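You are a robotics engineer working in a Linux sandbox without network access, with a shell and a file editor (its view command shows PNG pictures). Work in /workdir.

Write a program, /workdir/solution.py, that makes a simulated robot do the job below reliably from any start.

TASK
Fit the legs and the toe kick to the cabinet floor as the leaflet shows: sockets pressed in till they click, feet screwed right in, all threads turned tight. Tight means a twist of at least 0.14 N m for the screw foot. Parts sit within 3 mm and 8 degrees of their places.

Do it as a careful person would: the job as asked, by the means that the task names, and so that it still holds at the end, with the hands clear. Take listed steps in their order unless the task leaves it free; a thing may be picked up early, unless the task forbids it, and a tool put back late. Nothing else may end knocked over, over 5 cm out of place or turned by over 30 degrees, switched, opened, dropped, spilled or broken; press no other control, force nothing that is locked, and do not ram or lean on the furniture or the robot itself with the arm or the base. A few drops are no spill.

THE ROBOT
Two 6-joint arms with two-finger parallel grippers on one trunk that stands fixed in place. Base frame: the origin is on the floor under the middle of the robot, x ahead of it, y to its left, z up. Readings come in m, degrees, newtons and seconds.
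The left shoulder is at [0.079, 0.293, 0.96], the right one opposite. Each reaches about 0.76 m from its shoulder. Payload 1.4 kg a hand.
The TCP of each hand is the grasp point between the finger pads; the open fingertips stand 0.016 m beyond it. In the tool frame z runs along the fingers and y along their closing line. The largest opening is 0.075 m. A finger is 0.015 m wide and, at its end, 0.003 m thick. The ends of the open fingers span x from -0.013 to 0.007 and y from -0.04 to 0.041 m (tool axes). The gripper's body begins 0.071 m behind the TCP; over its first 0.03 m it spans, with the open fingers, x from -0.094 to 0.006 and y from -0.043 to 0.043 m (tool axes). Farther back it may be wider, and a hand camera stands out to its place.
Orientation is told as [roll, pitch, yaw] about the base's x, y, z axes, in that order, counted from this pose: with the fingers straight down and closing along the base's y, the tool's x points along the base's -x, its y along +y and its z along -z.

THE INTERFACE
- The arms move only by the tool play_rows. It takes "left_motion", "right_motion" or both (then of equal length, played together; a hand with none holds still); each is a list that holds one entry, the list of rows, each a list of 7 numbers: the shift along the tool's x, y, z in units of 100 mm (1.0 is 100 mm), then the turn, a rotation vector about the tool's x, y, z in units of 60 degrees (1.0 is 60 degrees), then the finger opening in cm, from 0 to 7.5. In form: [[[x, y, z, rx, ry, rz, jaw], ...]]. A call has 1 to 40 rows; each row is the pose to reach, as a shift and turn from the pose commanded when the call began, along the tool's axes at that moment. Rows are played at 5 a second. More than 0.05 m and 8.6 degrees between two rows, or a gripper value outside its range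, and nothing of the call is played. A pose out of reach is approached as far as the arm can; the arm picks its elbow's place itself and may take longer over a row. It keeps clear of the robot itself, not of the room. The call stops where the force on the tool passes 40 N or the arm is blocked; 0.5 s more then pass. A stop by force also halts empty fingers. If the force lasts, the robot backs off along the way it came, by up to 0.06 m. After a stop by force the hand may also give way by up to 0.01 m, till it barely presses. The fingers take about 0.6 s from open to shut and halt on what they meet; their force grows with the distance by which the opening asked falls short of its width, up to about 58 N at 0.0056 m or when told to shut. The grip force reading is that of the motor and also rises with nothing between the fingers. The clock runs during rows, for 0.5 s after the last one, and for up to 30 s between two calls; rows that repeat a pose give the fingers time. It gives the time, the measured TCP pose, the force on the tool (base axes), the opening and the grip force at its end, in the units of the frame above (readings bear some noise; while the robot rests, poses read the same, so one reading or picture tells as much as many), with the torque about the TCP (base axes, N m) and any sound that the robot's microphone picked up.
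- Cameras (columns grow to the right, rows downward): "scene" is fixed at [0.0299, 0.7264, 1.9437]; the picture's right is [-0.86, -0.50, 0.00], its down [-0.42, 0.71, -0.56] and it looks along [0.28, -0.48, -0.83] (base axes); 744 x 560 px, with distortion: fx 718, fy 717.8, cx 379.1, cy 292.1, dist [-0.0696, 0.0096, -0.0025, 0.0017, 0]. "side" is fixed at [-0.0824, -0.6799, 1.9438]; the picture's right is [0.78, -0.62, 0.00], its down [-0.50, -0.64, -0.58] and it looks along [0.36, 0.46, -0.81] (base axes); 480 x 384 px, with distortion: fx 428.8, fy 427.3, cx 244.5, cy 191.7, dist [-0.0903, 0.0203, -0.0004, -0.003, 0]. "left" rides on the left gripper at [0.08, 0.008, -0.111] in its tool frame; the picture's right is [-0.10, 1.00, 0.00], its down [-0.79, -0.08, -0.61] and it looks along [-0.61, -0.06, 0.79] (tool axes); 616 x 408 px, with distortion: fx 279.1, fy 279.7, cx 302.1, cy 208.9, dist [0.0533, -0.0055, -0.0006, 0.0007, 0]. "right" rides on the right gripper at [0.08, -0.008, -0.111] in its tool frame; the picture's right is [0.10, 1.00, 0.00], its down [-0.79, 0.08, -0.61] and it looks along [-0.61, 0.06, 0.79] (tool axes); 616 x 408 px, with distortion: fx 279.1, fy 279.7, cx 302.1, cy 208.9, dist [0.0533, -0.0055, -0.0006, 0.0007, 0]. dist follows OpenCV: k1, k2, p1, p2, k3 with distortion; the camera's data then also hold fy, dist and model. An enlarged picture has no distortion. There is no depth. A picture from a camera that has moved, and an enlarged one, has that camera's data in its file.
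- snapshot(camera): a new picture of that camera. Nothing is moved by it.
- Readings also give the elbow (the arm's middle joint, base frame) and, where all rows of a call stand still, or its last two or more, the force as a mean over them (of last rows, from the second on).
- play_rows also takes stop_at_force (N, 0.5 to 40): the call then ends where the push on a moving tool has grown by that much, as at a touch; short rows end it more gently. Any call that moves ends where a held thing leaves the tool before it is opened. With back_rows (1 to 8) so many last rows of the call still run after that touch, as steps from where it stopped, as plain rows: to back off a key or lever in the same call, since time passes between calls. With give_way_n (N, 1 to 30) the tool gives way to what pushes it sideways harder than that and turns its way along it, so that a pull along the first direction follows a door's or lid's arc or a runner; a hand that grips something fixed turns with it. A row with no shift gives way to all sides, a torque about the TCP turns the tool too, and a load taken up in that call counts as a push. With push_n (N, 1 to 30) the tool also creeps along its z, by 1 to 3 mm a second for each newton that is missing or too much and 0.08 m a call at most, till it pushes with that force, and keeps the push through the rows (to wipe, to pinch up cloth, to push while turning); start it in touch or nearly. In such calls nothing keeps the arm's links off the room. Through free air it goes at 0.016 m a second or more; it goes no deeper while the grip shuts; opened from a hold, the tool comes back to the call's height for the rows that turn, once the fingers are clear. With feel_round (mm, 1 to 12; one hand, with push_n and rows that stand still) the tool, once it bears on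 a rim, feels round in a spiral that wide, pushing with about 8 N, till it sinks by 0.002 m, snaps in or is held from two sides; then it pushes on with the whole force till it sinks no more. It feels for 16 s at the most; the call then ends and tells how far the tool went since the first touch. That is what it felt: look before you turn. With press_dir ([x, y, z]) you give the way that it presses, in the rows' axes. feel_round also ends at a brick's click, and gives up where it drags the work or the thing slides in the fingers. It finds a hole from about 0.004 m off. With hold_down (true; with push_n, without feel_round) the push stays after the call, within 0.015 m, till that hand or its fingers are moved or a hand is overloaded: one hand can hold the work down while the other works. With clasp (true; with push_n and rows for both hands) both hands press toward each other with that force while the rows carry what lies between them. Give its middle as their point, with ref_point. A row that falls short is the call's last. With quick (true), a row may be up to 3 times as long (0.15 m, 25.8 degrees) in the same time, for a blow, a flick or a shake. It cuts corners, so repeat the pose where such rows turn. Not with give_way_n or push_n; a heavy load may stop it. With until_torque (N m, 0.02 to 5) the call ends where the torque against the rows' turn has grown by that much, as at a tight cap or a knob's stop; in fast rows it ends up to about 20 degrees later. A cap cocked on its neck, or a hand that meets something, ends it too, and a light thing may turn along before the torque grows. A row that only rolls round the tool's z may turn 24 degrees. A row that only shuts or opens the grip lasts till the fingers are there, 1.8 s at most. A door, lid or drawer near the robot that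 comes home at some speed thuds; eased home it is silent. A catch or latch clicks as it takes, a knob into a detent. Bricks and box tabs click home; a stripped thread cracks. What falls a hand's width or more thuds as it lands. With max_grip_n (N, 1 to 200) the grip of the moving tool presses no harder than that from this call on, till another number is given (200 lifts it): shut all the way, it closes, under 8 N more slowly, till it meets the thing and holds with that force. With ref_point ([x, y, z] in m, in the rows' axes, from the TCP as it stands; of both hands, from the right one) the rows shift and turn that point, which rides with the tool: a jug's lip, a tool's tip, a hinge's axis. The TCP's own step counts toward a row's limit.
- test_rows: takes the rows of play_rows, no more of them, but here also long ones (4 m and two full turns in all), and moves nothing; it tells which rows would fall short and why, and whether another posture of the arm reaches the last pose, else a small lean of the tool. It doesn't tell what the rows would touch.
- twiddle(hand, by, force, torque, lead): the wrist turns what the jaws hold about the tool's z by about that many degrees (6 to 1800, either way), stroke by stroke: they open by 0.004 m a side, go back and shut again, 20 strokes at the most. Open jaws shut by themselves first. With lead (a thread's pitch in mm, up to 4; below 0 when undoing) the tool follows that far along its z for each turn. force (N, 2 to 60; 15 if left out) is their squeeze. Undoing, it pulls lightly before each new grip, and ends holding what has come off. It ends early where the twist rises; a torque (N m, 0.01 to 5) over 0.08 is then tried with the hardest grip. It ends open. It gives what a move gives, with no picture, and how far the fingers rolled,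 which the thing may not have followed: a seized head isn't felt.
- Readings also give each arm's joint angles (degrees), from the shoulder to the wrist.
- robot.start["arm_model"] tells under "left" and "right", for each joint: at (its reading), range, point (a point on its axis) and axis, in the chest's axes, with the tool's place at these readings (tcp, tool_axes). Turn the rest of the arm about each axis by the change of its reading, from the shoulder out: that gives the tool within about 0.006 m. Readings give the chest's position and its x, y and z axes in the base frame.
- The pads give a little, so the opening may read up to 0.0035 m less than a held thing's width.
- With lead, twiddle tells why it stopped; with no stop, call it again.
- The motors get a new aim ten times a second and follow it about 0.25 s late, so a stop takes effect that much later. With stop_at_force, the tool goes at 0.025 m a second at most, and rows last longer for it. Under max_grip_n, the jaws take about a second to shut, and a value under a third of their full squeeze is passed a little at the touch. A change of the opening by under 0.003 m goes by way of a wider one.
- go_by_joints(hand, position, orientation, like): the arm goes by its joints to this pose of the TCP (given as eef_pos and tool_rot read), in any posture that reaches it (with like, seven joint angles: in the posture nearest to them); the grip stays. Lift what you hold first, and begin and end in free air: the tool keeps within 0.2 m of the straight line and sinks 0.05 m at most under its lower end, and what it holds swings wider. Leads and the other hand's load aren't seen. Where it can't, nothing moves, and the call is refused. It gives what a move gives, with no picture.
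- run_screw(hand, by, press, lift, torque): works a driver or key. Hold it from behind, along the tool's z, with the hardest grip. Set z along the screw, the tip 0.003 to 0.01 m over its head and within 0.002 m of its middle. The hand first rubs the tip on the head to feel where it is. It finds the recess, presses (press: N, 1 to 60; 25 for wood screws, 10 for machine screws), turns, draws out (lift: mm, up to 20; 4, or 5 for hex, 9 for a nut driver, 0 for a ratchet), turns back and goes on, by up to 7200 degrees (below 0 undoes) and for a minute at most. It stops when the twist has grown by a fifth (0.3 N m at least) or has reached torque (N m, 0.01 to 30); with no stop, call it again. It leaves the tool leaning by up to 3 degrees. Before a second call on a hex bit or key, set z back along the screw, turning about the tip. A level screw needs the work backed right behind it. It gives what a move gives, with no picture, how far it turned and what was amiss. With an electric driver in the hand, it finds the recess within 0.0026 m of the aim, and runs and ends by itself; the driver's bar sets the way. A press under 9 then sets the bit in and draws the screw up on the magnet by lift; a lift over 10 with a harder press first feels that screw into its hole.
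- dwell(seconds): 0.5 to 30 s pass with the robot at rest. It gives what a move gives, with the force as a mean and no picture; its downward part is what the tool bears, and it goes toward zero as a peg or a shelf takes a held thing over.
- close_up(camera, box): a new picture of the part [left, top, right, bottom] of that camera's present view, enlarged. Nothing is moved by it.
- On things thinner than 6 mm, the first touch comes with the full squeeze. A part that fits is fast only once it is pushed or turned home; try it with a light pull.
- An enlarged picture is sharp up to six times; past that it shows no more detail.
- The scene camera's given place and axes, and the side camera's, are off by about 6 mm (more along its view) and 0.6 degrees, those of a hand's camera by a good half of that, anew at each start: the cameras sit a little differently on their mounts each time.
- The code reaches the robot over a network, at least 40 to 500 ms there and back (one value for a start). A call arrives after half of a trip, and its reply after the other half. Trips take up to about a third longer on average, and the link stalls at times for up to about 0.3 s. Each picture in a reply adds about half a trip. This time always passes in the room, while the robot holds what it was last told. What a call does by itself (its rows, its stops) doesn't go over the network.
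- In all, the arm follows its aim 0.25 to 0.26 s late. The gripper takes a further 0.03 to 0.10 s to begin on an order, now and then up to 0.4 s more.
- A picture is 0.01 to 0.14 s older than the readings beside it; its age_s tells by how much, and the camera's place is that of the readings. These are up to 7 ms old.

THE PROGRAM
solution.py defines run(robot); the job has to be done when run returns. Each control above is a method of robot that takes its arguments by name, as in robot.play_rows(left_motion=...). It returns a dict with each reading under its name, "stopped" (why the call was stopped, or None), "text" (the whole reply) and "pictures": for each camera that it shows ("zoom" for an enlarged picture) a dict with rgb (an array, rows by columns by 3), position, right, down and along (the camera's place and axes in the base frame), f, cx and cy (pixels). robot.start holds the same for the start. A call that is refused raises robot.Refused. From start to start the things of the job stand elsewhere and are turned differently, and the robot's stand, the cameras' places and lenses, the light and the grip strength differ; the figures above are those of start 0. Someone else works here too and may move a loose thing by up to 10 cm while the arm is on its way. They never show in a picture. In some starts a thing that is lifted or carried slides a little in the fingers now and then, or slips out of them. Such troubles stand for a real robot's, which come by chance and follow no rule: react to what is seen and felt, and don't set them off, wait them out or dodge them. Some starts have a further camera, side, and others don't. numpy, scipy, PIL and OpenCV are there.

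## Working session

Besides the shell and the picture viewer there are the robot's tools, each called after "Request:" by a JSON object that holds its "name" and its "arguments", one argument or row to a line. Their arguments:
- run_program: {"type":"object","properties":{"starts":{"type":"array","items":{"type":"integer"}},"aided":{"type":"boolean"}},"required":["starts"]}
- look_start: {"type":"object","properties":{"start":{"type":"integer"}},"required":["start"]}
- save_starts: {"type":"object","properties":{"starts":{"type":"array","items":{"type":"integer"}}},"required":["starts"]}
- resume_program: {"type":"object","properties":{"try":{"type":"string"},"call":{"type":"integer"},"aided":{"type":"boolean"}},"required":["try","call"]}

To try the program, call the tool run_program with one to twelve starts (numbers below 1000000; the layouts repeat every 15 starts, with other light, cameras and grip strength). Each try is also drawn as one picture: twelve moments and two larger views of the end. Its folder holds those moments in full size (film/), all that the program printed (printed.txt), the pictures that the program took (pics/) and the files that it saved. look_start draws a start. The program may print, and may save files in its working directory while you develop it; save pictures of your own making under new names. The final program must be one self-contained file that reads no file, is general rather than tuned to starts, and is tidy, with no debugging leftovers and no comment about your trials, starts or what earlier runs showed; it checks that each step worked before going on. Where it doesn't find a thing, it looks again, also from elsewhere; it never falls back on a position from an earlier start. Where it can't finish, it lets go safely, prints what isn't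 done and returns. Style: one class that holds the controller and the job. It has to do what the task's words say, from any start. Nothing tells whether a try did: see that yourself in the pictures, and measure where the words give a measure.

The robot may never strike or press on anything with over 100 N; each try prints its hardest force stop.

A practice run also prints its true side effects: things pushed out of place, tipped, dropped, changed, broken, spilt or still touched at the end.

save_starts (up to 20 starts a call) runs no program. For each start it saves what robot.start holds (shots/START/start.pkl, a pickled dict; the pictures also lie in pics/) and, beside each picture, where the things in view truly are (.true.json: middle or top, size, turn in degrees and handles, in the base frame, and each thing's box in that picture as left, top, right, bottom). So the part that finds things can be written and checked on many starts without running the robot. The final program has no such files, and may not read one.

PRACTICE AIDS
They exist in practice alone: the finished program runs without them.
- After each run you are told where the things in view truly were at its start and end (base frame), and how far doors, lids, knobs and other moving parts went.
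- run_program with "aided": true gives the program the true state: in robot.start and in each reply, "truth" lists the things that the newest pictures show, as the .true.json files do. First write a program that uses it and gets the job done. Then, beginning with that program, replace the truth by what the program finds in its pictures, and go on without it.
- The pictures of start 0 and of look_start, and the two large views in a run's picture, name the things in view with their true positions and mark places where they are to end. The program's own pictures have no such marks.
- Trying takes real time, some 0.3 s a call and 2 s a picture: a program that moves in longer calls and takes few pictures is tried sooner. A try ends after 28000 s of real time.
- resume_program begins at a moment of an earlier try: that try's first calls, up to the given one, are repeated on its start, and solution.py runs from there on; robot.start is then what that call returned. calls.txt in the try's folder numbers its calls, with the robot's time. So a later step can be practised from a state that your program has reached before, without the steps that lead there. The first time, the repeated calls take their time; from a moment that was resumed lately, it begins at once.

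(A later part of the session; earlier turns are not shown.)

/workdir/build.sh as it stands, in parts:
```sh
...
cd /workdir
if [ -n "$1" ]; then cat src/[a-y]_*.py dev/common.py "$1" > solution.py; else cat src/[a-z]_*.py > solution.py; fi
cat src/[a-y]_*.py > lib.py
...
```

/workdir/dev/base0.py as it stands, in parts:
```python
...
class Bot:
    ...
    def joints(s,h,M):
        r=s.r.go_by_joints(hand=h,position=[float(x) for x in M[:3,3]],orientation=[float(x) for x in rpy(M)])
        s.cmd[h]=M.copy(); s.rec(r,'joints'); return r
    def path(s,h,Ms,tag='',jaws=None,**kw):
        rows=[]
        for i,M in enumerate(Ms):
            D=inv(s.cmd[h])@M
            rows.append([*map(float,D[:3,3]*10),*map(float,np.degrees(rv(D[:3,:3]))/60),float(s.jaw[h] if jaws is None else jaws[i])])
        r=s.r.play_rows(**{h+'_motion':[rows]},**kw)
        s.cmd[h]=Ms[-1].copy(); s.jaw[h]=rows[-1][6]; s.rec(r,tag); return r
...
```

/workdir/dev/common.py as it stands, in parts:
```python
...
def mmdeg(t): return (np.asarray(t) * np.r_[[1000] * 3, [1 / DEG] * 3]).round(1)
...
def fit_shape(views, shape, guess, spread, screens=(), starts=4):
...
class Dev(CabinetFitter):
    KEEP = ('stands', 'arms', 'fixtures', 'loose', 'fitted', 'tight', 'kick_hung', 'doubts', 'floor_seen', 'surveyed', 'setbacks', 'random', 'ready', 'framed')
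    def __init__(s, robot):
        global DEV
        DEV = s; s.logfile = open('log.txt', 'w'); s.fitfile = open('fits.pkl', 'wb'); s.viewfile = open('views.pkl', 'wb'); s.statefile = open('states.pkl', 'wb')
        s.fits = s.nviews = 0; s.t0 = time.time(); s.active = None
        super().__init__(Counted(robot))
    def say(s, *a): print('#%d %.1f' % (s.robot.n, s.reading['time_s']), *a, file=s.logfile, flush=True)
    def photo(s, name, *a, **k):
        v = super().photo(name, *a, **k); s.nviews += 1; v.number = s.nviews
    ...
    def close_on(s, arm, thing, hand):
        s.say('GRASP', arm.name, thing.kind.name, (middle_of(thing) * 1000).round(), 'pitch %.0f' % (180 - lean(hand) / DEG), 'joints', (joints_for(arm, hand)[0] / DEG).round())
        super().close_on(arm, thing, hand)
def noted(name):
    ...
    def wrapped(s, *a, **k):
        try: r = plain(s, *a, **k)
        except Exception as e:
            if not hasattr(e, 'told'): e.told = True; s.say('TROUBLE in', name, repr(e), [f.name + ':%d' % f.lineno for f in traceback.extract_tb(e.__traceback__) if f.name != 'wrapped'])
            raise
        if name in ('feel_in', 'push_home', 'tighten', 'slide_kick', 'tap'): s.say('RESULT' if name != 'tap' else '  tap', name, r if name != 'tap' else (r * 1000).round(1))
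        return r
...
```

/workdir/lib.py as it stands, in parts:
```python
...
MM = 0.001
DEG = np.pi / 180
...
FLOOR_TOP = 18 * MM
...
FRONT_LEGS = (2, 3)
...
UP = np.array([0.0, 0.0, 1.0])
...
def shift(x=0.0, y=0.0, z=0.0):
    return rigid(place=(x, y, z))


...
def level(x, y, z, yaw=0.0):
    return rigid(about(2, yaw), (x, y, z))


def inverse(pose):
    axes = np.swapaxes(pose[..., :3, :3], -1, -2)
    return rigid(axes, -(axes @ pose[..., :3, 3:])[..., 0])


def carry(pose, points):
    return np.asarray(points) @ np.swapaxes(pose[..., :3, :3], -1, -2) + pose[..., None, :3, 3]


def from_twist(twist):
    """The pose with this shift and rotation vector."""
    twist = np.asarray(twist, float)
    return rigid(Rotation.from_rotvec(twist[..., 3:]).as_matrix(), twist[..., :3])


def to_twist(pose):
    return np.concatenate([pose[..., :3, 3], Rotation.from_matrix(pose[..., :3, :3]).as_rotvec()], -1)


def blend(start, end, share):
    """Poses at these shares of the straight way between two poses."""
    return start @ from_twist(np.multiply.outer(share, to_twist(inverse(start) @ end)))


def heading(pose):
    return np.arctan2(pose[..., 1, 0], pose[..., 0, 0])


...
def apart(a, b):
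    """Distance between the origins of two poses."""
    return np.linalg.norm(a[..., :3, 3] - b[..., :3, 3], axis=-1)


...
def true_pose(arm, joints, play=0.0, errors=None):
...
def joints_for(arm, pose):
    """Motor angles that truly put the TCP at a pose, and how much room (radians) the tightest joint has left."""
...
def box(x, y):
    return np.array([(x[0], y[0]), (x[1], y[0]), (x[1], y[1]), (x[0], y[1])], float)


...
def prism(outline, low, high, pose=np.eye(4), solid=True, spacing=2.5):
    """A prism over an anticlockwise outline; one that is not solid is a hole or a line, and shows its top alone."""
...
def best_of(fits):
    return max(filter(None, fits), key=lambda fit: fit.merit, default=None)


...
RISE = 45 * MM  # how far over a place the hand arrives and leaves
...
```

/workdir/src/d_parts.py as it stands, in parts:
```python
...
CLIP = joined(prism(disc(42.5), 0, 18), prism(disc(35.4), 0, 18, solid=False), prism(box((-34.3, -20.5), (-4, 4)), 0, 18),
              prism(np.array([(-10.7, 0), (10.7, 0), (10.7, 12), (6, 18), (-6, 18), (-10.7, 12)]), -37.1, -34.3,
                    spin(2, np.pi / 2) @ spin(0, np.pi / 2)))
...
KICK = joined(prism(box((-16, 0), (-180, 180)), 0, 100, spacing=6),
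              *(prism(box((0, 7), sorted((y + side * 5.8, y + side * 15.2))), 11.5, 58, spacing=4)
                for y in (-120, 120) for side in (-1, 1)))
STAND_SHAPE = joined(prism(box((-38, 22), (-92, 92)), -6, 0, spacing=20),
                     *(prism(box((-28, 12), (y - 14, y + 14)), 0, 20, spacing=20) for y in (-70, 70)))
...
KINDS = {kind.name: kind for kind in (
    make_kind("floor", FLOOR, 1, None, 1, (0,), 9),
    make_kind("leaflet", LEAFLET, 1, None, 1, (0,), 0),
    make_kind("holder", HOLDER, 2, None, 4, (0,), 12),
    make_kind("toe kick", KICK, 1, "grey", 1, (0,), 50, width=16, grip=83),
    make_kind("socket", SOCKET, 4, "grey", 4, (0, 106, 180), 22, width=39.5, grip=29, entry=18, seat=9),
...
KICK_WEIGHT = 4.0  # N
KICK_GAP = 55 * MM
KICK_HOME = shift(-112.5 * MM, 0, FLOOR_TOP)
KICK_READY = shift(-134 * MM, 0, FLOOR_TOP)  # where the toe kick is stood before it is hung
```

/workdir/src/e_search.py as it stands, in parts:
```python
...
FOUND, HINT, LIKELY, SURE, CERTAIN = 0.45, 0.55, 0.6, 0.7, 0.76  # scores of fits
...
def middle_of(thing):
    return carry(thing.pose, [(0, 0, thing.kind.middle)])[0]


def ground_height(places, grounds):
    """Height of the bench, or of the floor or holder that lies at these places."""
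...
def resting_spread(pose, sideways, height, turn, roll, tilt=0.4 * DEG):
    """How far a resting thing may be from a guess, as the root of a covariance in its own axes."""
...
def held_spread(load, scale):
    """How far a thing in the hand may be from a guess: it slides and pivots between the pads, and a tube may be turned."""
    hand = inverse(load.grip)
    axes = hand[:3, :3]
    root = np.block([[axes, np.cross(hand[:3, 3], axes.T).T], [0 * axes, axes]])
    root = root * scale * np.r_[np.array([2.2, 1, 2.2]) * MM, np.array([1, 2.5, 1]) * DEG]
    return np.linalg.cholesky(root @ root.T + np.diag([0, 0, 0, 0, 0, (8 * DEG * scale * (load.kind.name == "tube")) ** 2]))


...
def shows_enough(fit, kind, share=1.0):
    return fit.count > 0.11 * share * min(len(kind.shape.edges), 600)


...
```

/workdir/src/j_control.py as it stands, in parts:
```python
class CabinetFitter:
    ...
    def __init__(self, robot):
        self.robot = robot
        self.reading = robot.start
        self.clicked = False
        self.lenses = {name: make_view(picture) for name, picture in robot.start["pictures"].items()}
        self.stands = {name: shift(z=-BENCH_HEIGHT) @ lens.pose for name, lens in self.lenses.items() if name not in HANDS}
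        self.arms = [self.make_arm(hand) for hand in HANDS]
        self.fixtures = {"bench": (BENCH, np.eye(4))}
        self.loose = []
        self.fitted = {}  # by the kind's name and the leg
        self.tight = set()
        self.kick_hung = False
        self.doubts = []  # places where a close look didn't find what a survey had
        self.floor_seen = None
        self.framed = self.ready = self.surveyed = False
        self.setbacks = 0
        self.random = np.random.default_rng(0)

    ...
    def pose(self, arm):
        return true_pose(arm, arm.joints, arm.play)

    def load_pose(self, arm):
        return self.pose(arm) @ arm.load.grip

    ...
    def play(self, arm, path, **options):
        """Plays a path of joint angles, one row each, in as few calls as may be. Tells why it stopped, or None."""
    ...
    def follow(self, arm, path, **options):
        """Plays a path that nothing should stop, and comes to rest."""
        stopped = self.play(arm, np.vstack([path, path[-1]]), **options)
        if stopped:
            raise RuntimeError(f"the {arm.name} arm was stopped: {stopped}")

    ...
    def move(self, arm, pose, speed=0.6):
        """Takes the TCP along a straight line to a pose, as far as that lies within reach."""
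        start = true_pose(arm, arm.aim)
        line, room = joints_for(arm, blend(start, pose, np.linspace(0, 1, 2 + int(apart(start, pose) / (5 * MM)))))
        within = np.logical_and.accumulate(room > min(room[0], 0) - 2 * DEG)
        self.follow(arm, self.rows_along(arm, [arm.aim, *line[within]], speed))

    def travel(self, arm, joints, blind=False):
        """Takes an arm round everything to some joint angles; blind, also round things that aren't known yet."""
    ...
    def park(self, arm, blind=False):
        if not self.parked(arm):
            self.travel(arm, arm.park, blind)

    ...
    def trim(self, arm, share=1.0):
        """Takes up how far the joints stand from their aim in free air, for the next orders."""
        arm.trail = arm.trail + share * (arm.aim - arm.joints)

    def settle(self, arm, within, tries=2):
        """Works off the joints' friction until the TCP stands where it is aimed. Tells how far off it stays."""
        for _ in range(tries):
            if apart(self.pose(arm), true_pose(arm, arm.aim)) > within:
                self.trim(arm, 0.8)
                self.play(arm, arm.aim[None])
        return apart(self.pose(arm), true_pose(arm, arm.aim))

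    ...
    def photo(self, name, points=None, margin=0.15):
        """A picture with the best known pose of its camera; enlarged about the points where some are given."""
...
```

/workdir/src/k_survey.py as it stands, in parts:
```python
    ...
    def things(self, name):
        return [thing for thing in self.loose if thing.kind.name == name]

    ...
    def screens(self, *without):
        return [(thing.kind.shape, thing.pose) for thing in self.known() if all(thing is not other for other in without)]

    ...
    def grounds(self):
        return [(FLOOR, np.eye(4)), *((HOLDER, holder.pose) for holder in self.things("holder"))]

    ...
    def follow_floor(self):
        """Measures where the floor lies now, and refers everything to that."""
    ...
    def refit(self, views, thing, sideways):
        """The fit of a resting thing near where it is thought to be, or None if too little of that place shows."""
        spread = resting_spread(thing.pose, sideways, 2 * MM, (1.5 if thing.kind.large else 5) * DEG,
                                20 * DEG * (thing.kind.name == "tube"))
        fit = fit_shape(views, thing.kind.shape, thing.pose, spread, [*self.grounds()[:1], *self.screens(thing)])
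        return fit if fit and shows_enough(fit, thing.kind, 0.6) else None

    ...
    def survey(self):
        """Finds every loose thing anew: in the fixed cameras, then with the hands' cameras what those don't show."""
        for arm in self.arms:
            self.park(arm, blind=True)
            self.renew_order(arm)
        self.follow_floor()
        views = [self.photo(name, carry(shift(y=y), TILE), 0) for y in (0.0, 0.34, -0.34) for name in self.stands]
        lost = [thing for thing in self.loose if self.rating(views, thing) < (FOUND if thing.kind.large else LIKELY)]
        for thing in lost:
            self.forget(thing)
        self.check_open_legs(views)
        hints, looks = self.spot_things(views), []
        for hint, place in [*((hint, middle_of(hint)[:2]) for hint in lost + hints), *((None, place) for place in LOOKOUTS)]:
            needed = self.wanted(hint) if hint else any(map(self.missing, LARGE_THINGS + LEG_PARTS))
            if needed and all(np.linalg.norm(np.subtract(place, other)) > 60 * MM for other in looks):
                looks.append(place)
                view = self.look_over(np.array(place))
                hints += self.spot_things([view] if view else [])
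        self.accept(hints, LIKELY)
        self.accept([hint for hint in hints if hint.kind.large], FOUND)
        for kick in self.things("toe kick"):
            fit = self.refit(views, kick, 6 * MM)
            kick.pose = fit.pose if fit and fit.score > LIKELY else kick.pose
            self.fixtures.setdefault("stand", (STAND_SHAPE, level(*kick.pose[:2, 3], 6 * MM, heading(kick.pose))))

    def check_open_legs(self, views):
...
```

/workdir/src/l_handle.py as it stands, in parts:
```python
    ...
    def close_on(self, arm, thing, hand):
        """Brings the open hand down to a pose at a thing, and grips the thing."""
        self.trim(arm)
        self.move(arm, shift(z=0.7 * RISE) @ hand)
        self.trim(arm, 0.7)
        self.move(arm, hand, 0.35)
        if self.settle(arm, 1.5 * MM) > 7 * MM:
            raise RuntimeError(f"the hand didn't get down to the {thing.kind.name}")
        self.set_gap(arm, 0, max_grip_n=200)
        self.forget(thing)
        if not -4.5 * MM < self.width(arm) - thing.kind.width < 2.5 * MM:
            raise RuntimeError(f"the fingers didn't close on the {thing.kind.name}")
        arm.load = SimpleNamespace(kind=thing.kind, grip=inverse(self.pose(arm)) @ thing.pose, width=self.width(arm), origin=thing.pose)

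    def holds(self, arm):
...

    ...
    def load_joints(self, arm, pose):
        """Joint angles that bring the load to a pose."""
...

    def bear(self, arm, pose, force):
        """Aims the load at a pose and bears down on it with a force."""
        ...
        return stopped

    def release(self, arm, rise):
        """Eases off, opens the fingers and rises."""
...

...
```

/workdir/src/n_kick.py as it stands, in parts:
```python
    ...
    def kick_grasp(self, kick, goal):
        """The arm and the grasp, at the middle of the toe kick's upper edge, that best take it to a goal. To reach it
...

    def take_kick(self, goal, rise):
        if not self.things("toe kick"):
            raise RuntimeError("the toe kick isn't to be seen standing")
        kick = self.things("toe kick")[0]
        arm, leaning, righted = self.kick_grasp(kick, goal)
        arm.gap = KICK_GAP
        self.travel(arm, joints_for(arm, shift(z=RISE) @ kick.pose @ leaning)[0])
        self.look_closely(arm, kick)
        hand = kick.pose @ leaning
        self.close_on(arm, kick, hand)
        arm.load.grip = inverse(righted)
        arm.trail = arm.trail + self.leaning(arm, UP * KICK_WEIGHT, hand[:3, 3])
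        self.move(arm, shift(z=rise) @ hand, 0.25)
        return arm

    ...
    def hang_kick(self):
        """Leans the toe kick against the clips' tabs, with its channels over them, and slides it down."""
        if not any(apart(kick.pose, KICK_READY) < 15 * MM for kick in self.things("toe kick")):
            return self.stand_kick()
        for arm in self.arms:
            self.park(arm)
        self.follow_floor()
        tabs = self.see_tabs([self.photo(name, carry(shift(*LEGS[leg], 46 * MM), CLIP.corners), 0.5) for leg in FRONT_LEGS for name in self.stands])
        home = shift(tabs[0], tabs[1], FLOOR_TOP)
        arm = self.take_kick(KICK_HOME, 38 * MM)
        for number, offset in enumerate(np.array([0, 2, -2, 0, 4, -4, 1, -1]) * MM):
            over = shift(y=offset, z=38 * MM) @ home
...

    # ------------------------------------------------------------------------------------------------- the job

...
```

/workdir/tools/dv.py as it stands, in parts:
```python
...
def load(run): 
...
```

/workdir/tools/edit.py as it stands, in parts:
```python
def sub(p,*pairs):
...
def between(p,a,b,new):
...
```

```bash
cd /workdir; export OMP_NUM_THREADS=1 OPENBLAS_NUM_THREADS=1; python3 - <<'E'
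import sys; sys.path.insert(0,'tools')
from edit import *
sub('src/d_parts.py','''              *(prism(box((0, 7), sorted((y + side * 5.8, y + side * 15.2))), 11.5, 58, spacing=4)
                for y in (-120, 120) for side in (-1, 1)))
STAND_SHAPE''','''              *(prism(box((0, depth), sorted((y + side * inner, y + side * outer))), low, high, spacing=5)
                for y in (-120, 120) for side in (-1, 1)
                for depth, inner, outer, low, high in ((7, 5.8, 15.2, 11.5, 58), (0.6, 15.2, 25.6, 15, 54.5))))
STAND_TOP = 6 * MM
STAND_SHAPE''',
'''KICK_GAP = 55 * MM
''','''KICK_GAP = 55 * MM
KICK_LIFT = 40 * MM  # this high, the channels are over the tabs and the lower edge still meets them
''')
sub('src/e_search.py','''    root = root * scale * np.r_[np.array([2.2, 1, 2.2]) * MM, np.array([1, 2.5, 1]) * DEG]
''','''    across = 0.7 if load.kind.large else scale
    root = root * np.r_[np.array([2.2 * scale, across, 2.2 * scale]) * MM, np.array([across, 2.5 * scale, across]) * DEG]
''')
sub('src/k_survey.py','''            fit = self.refit(views, kick, 6 * MM)
            kick.pose = fit.pose if fit and fit.score > LIKELY else kick.pose
            self.fixtures.setdefault("stand", (STAND_SHAPE, level(*kick.pose[:2, 3], 6 * MM, heading(kick.pose))))
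''','''            self.see_standing(kick)
            self.fixtures.setdefault("stand", (STAND_SHAPE, level(*kick.pose[:2, 3], STAND_TOP, heading(kick.pose))))
''')
sub('src/l_handle.py','''        if self.settle(arm, 1.5 * MM) > 7 * MM:''','''        if self.settle(arm, 1.5 * MM) > (12 if thing.kind.large else 7) * MM:''')
between('src/n_kick.py','    def take_kick(','    # ------------------------------------------------------------------------------------------------- the job','''    def see_kick(self, guess, spreads, screens):
        """The fit of the toe kick near a pose in the fixed cameras; None where they show too little of that place."""
        views = [self.photo(name, carry(guess, KICK.corners), 0.08) for name in self.stands]
        fit = best_of(fit_shape(views, KICK, guess, spread, screens, 6) for spread in spreads)
        return fit if fit and shows_enough(fit, KINDS["toe kick"]) else None

    def see_standing(self, kick):
        """Measures the standing toe kick anew. Tells whether it was seen."""
        height = max(ground_height(middle_of(kick)[None], self.grounds()[:1])[0], STAND_TOP)
        kick.pose = level(*kick.pose[:2, 3], height, heading(kick.pose))
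        spreads = [resting_spread(kick.pose, size * MM, 0.2 * MM, 1.2 * DEG, 0, 0.15 * DEG) for size in (2.5, 7)]
        fit = self.see_kick(kick.pose, spreads, [*self.grounds(), *self.screens(kick)])
        if fit and fit.score > FOUND:
            kick.pose = fit.pose
        return fit and fit.score > FOUND

    def regard_kick(self, arm):
        """Measures how the toe kick hangs in the hand, whose own camera sees it only edge on."""
        if not self.holds(arm):
            raise RuntimeError("the toe kick has left the hand")
        for _ in range(2):
            guess = self.load_pose(arm)
            fit = self.see_kick(guess, [held_spread(arm.load, scale) for scale in (1, 3)], self.screens())
            if fit and fit.score > FOUND:
                arm.load.grip = inverse(self.pose(arm)) @ fit.pose
            if not fit or fit.score > SURE or apart(fit.pose, guess) < 2 * MM:
                return

    def take_kick(self, kick, goal):
        """Takes the toe kick and lifts it free. Gives the arm."""
        arm, leaning, righted = self.kick_grasp(kick, goal)
        arm.gap = KICK_GAP
        self.travel(arm, joints_for(arm, shift(z=RISE) @ kick.pose @ leaning)[0])
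        self.see_standing(kick)
        spread = np.r_[4 * MM, 0.3 * MM, 0.2 * MM, 0.05 * DEG, 0.2 * DEG, 1 * DEG]
        fit = fit_shape([self.photo(arm.name)], KICK, kick.pose, spread, self.screens(kick))
        if not fit or fit.score < FOUND:
            raise RuntimeError("the toe kick isn't where it was seen")
        kick.pose, hand = fit.pose, fit.pose @ leaning
        self.close_on(arm, kick, hand)
        arm.load.grip = inverse(righted @ from_twist(to_twist(inverse(arm.load.grip @ leaning)) * (1, 0, 1, 0, 1, 0)))
        arm.trail = arm.trail + self.leaning(arm, UP * KICK_WEIGHT, hand[:3, 3])
        self.move(arm, shift(z=RISE) @ hand, 0.25)
        self.regard_kick(arm)
        return arm

    def put_kick(self, arm):
        """Stands the toe kick in the hand on the floor, in front of the legs."""
        self.travel(arm, self.load_joints(arm, shift(z=35 * MM) @ KICK_READY))
        self.trim(arm)
        self.regard_kick(arm)
        self.move(arm, shift(z=12 * MM) @ KICK_READY @ inverse(arm.load.grip), 0.2)
        self.settle(arm, 1.5 * MM)
        self.move(arm, shift(z=-1 * MM) @ KICK_READY @ inverse(arm.load.grip), 0.06)
        self.bear(arm, shift(z=-2 * MM) @ KICK_READY, KICK_WEIGHT)
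        self.leave_kick(arm)

    def leave_kick(self, arm):
        """Lets go of the toe kick where it stands on the floor."""
        here = self.load_pose(arm)
        kick = SimpleNamespace(kind=arm.load.kind, pose=level(*here[:2, 3], FLOOR_TOP, heading(here)))
        self.loose.append(kick)
        arm.trail = arm.trail - self.leaning(arm, UP * KICK_WEIGHT, self.pose(arm)[:3, 3])
        self.release(arm, RISE + 10 * MM)
        self.park(arm)
        if not self.see_standing(kick):
            raise RuntimeError("the toe kick isn't seen standing")

    def stand_kick(self, kick):
        self.put_kick(self.take_kick(kick, KICK_READY))

    def see_tabs(self):
        """Where the middle between the clips' tabs is."""
        tabs = []
        for clip in (self.fitted["clip", leg] for leg in FRONT_LEGS):
            views = [self.photo(name, carry(clip.pose, CLIP.corners), 0.5) for name in self.stands]
            fit = fit_shape(views, CLIP, clip.pose, np.r_[1 * MM, 1 * MM, 0.1 * MM, 1e-3, 1e-3, 3 * DEG], self.screens(clip))
            clip.pose = fit.pose if fit and fit.score > FOUND else clip.pose
            tabs.append(carry(clip.pose, [(-37.1 * MM, 0, 0)])[0])
        return np.mean(tabs, 0)

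    def hang_kick(self):
        """Does the next thing towards having the toe kick on the tabs, or sees that it is there."""
        for arm in self.arms:
            self.park(arm)
        self.follow_floor()
        kick = next(iter(self.things("toe kick")), None)
        if not kick:
            raise RuntimeError("the toe kick isn't to be seen standing")
        if apart(kick.pose, KICK_READY) > 35 * MM:
            return self.stand_kick(kick)
        seen, channels = self.see_standing(kick), np.array([(0, 0.12, 0), (0, -0.12, 0)])
        misses = np.abs(carry(kick.pose, channels) - carry(KICK_HOME, channels))
        self.kick_hung = seen and misses[:, 0].max() < 3.2 * MM and misses[:, 1].max() < (1.8 + 0.2 * self.hangings) * MM
        if not self.kick_hung:
            home = shift(*self.see_tabs()[:2], FLOOR_TOP)
            arm = self.take_kick(kick, KICK_HOME)
            self.feel_onto_tabs(arm, home)
            self.centre_kick(arm)
            self.hangings += 1
            self.leave_kick(arm)

    def feel_onto_tabs(self, arm, home):
        """Tries wherever the channels most likely meet the tabs, until the toe kick slides down."""
        offsets = np.arange(-20, 21) * 0.4 * MM
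        belief, drift = np.exp(-(offsets / MM) ** 2 / 3) + 0.05 * np.exp(-(offsets / MM) ** 2 / 24), 0.0
        for number in range(9):
            aim = offsets[ndimage.gaussian_filter1d(belief, 3).argmax()]
            over = shift(y=aim - drift, z=KICK_LIFT) @ home
            self.move(arm, shift(x=-15 * MM, z=15 * MM) @ over @ inverse(arm.load.grip), 0.3)
            if number:
                self.regard_kick(arm)
            stuck = self.slide_kick(arm, over)
            if stuck is None:
                return
            reached = stuck[1, 3] - home[1, 3]
            drift = np.clip(drift + 0.5 * (reached - aim), -3 * MM, 3 * MM)
            belief *= 1 - 0.7 / (1 + np.exp((np.abs(offsets - reached) - 1.5 * MM) / (0.3 * MM)))
        raise RuntimeError("the toe kick doesn't go down on the tabs")

    def slide_kick(self, arm, over):
        """Leans the toe kick's back lightly against the tabs and lowers it to the floor. Where it sticks, it is lifted
        again, and that pose is given."""
        for back, share in ((9 * MM, 0.8), (3 * MM, 0.6)):
            self.move(arm, shift(x=-back, z=back) @ over @ inverse(arm.load.grip), 0.12)
            self.trim(arm, share)
        push, down = self.leaning(arm, np.array([1.5, 0, 0]), over[:3, 3]), self.leaning(arm, -UP * 2, self.pose(arm)[:3, 3])
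        self.follow(arm, self.load_joints(arm, over) + np.outer((0.3, 0.6, 1), push))
        start = over
        for drop, least in ((17 * MM, 11 * MM), (KICK_LIFT + 3 * MM, KICK_LIFT - 5 * MM)):
            end = shift(z=-drop) @ over
            self.follow(arm, self.load_joints(arm, blend(start, end, np.linspace(0.15, 1, 7))) + push + down)
            start, here = end, self.load_pose(arm)
            if here[2, 3] > over[2, 3] - least:
                self.follow(arm, self.load_joints(arm, blend(here, shift(z=5 * MM) @ over, np.linspace(0, 1, 5))))
                return here
        return None

    def centre_kick(self, arm):
        """Shifts the hung toe kick along its length, the clips turning with it, until it is flush with the floor's sides."""
        self.play(arm, arm.joints[None])
        self.regard_kick(arm)
        goal = self.pose(arm)[1, 3] - self.load_pose(arm)[1, 3]
        for _ in range(6):
            miss = goal - self.pose(arm)[1, 3]
            if abs(miss) > 0.8 * MM:
                self.move(arm, shift(y=np.clip(miss, -2.5 * MM, 2.5 * MM)) @ true_pose(arm, arm.aim), 0.1)

''')
sub('src/m_job.py','return self.stand_kick()','return self.stand_kick(other)')
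sub('src/j_control.py','''        self.kick_hung = False
''','''        self.kick_hung, self.hangings = False, 0
''',)
sub('dev/common.py',"'kick_hung', ","'kick_hung', 'hangings', ",
"r if name != 'tap' else (r * 1000).round(1))","(r * 1000).round(1) if name == 'tap' else mmdeg(to_twist(r)) if np.ndim(r) else r)")
E
./build.sh; sed -n '/def push_home/,/def leave_on_leg/p' src/m_job.py; W=200 tools/lg.sh 018_start35 196 212
```

```text
    def push_home(self, arm, entry):
        """Presses a socket in until it clicks, or slides another part down as far as it goes. Tells whether it got there."""
        kind = arm.load.kind
        if kind.name == "socket":
            self.clicked = False
            for force in (8, 14, 19, 24, 29, 33):
                stopped = self.bear(arm, shift(z=-6 * MM) @ entry, force)
                if self.clicked or stopped or (force > 12 and self.load_pose(arm)[2, 3] > kind.entry - 2 * MM):
                    break
            return self.clicked or self.load_pose(arm)[2, 3] < kind.seat + 1 * MM
        seat = shift(z=kind.seat - kind.entry) @ entry
        if kind.name == "clip":
            seat = level(*(self.fitted["tube", int(np.linalg.norm(LEGS - seat[:2, 3], axis=1).argmin())].pose[:2, 3] + seat[:2, 3]) / 2, kind.seat)
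        way = blend(entry, seat, np.linspace(0, 1, 3 + int((kind.entry - kind.seat) / (8 * MM)))[1:])
        self.play(arm, self.load_joints(arm, way) + self.leaning(arm, -UP * 2, seat[:3, 3]))
        for force, turn in ((4, 0), (7, 4), (7, -4), (10, 0)):
            self.bear(arm, shift(z=-2 * MM) @ seat @ spin(2, turn * DEG), force)
            if self.load_pose(arm)[2, 3] < kind.seat + 2.5 * MM:
                return True
        return False

    def leave_on_leg(self, arm, leg):
#196 276.2 l set_gap<close_on 1 tcp [-26.3 471.7 72.2] off [0.6 0 -1 0 0.1 -0.2] F [-1.1 0.3 1.7] T [0 0.03 0.03] gap 32.8 58.2
#197 277.8 l move<fetch 5 load [-24.6 473.2 42.4] off [-0.6 -1.3 -6.6 -0.4 0.9 -0.2] F [-1.6 -1.4 -3.5] T [-0.01 -0.05 0 ] gap 32.8 58.1
#198 277.8 fit39 regard_load<fetch TUBE v[59] moved [0.5 -0.9 0.5 0.3 -0.3 0.9] at [-23.8 472.7 42.7 1 0.3 11.1] score 0.94 n 148
#199 284.0 l travel<take_aim 27 load [-74.3 -119.1 74.6] off [0.7 1 3.6 -0.1 0 0.3] F [-4 7.4 -0.1] T [0.09 0.06 0 ] gap 32.8 57.4
#200 284.0 fit40 regard_load<take_aim TUBE v[60] moved [0.2 0.2 0 0.2 -0.2 5.5] at [-73.9 -118.3 73.2 0.3 0 -84.3] score 0.94 n 140
#200 284.0 fit41 take_aim<deliver SOCKET v[60] moved [-2.2 -1.5 0 0 0 -0.2] at [-77.2 -121.5 9 0 0 0 ] score 0.74 n 197
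#201 285.6 l tap<feel_in 4 load [-76.4 -121.3 48.9] off [0.9 -0.1 -1.1 0.2 0.1 0.4] F [-0.5 -0.8 -0.6] T [0.01 0.02 0 ] gap 32.8 58.1
#202 287.0 l tap<feel_in 3 load [-77.2 -121.4 42.3] off [3.8 -8.3 16.5 -2.9 -1.3 0.2] F [-5.8 9.2 1.8] T [-0.06 -0.13 0.09] gap 32.8 58.3
#202 287.0 tap tap [0 0.1 -3.7]
#203 288.4 l push_home<feel_in 4 load [-76.2 -121.6 41.9] off [3.2 -5.6 27.6 -2.4 -1.3 0.3] F [2.7 -5.8 9.7] T [0.21 0.09 0.13] gap 32.8 57.9
#204 289.3 l bear<push_home 2 load [-76.5 -121.5 40.9] off [5.9 -11.8 38.6 -4.5 -2.2 0.2] F [-3.4 8.6 9.5] T [0.14 -0.13 0.11] gap 32.8 58.3
#205 290.4 l bear<push_home 2 load [-75.5 -122.4 25.9] off [1.2 0.5 0.1 0 0 0.1] F [2.5 -3.7 1.2] T [-0.06 0.02 -0.06] gap 32.8 57.8 !! stopped in row 2 (left hand): the force on the tool passed its l
#205 290.4 RESULT push_home True
#205 290.4 RESULT feel_in True
#206 291.1 l release<leave_on_leg 1 load [-75.7 -122 25.6] off [1.1 0.8 -0.2 0.1 0 0.1] F [1.5 -2.7 1.8] T [0.03 0.03 0 ] gap 32.8 57.9
#207 292.1 l set_gap<release 1 tcp [-76.2 -116.5 93.9] off [0.5 1.7 -0.6 0.3 0.1 0.2] F [-1.1 1.5 -0.4] T [-0.04 0.02 -0.01] gap 52.8 0.0
#208 293.7 l move<release 5 tcp [-76.3 -117.6 140.5] off [0.5 0.6 -0.4 0.4 0.2 0.1] F [-6.3 11.2 -2.1] T [-0.12 -0.04 0.01] gap 52.8 0.0
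#209 293.7 fit42 leave_on_leg<deliver TUBE v[61] moved [-1.1 1.5 0.1 0.1 0.3 -0.1] at [-76.7 -120.9 24.6 -0.1 0.3 -87.3] score 0.91 n 128
#209 293.7 STEP 2 x clip real 693 cpu 66
#210 300.3 l travel<park 25 tcp [-237.3 559.8 258.4] off [0.1 -1.1 7.6 0.4 0.1 -0.5] F [1.1 1 2.1] T [-0.06 0.01 -0.06] gap 52.8 0.0
#211 304.3 r travel<go_over 17 tcp [135.4 -317.7 68.9] off [1.4 0.4 -2 0.1 -0.4 -0.3] F [-2.8 0.6 0.2] T [-0.01 -0.06 0 ] gap 59.8 0.0
#212 304.3 fit43 refit<look_closely CLIP v[62] moved [-0.9 -3.3 3.3 -0.3 0.1 0.1] at [134.4 -319.8 3.5 0 0.3 94.8] score 0.85 n 159
```

```bash
cd /workdir && wc -l src/*.py && cat build.sh
```

```text
   233 src/a_geometry.py
   128 src/b_camera.py
   199 src/c_shapes.py
    74 src/d_parts.py
   175 src/e_search.py
   276 src/f_plan.py
   275 src/j_control.py
   162 src/k_survey.py
   192 src/l_handle.py
   259 src/m_job.py
   244 src/n_kick.py
     4 src/z_run.py
  2221 total
#!/bin/bash
# build.sh [dev file]: joins the sources to solution.py
cd /workdir
if [ -n "$1" ]; then cat src/[a-y]_*.py dev/common.py "$1" > solution.py; else cat src/[a-z]_*.py > solution.py; fi
cat src/[a-y]_*.py > lib.py
python3 -m py_compile solution.py
```

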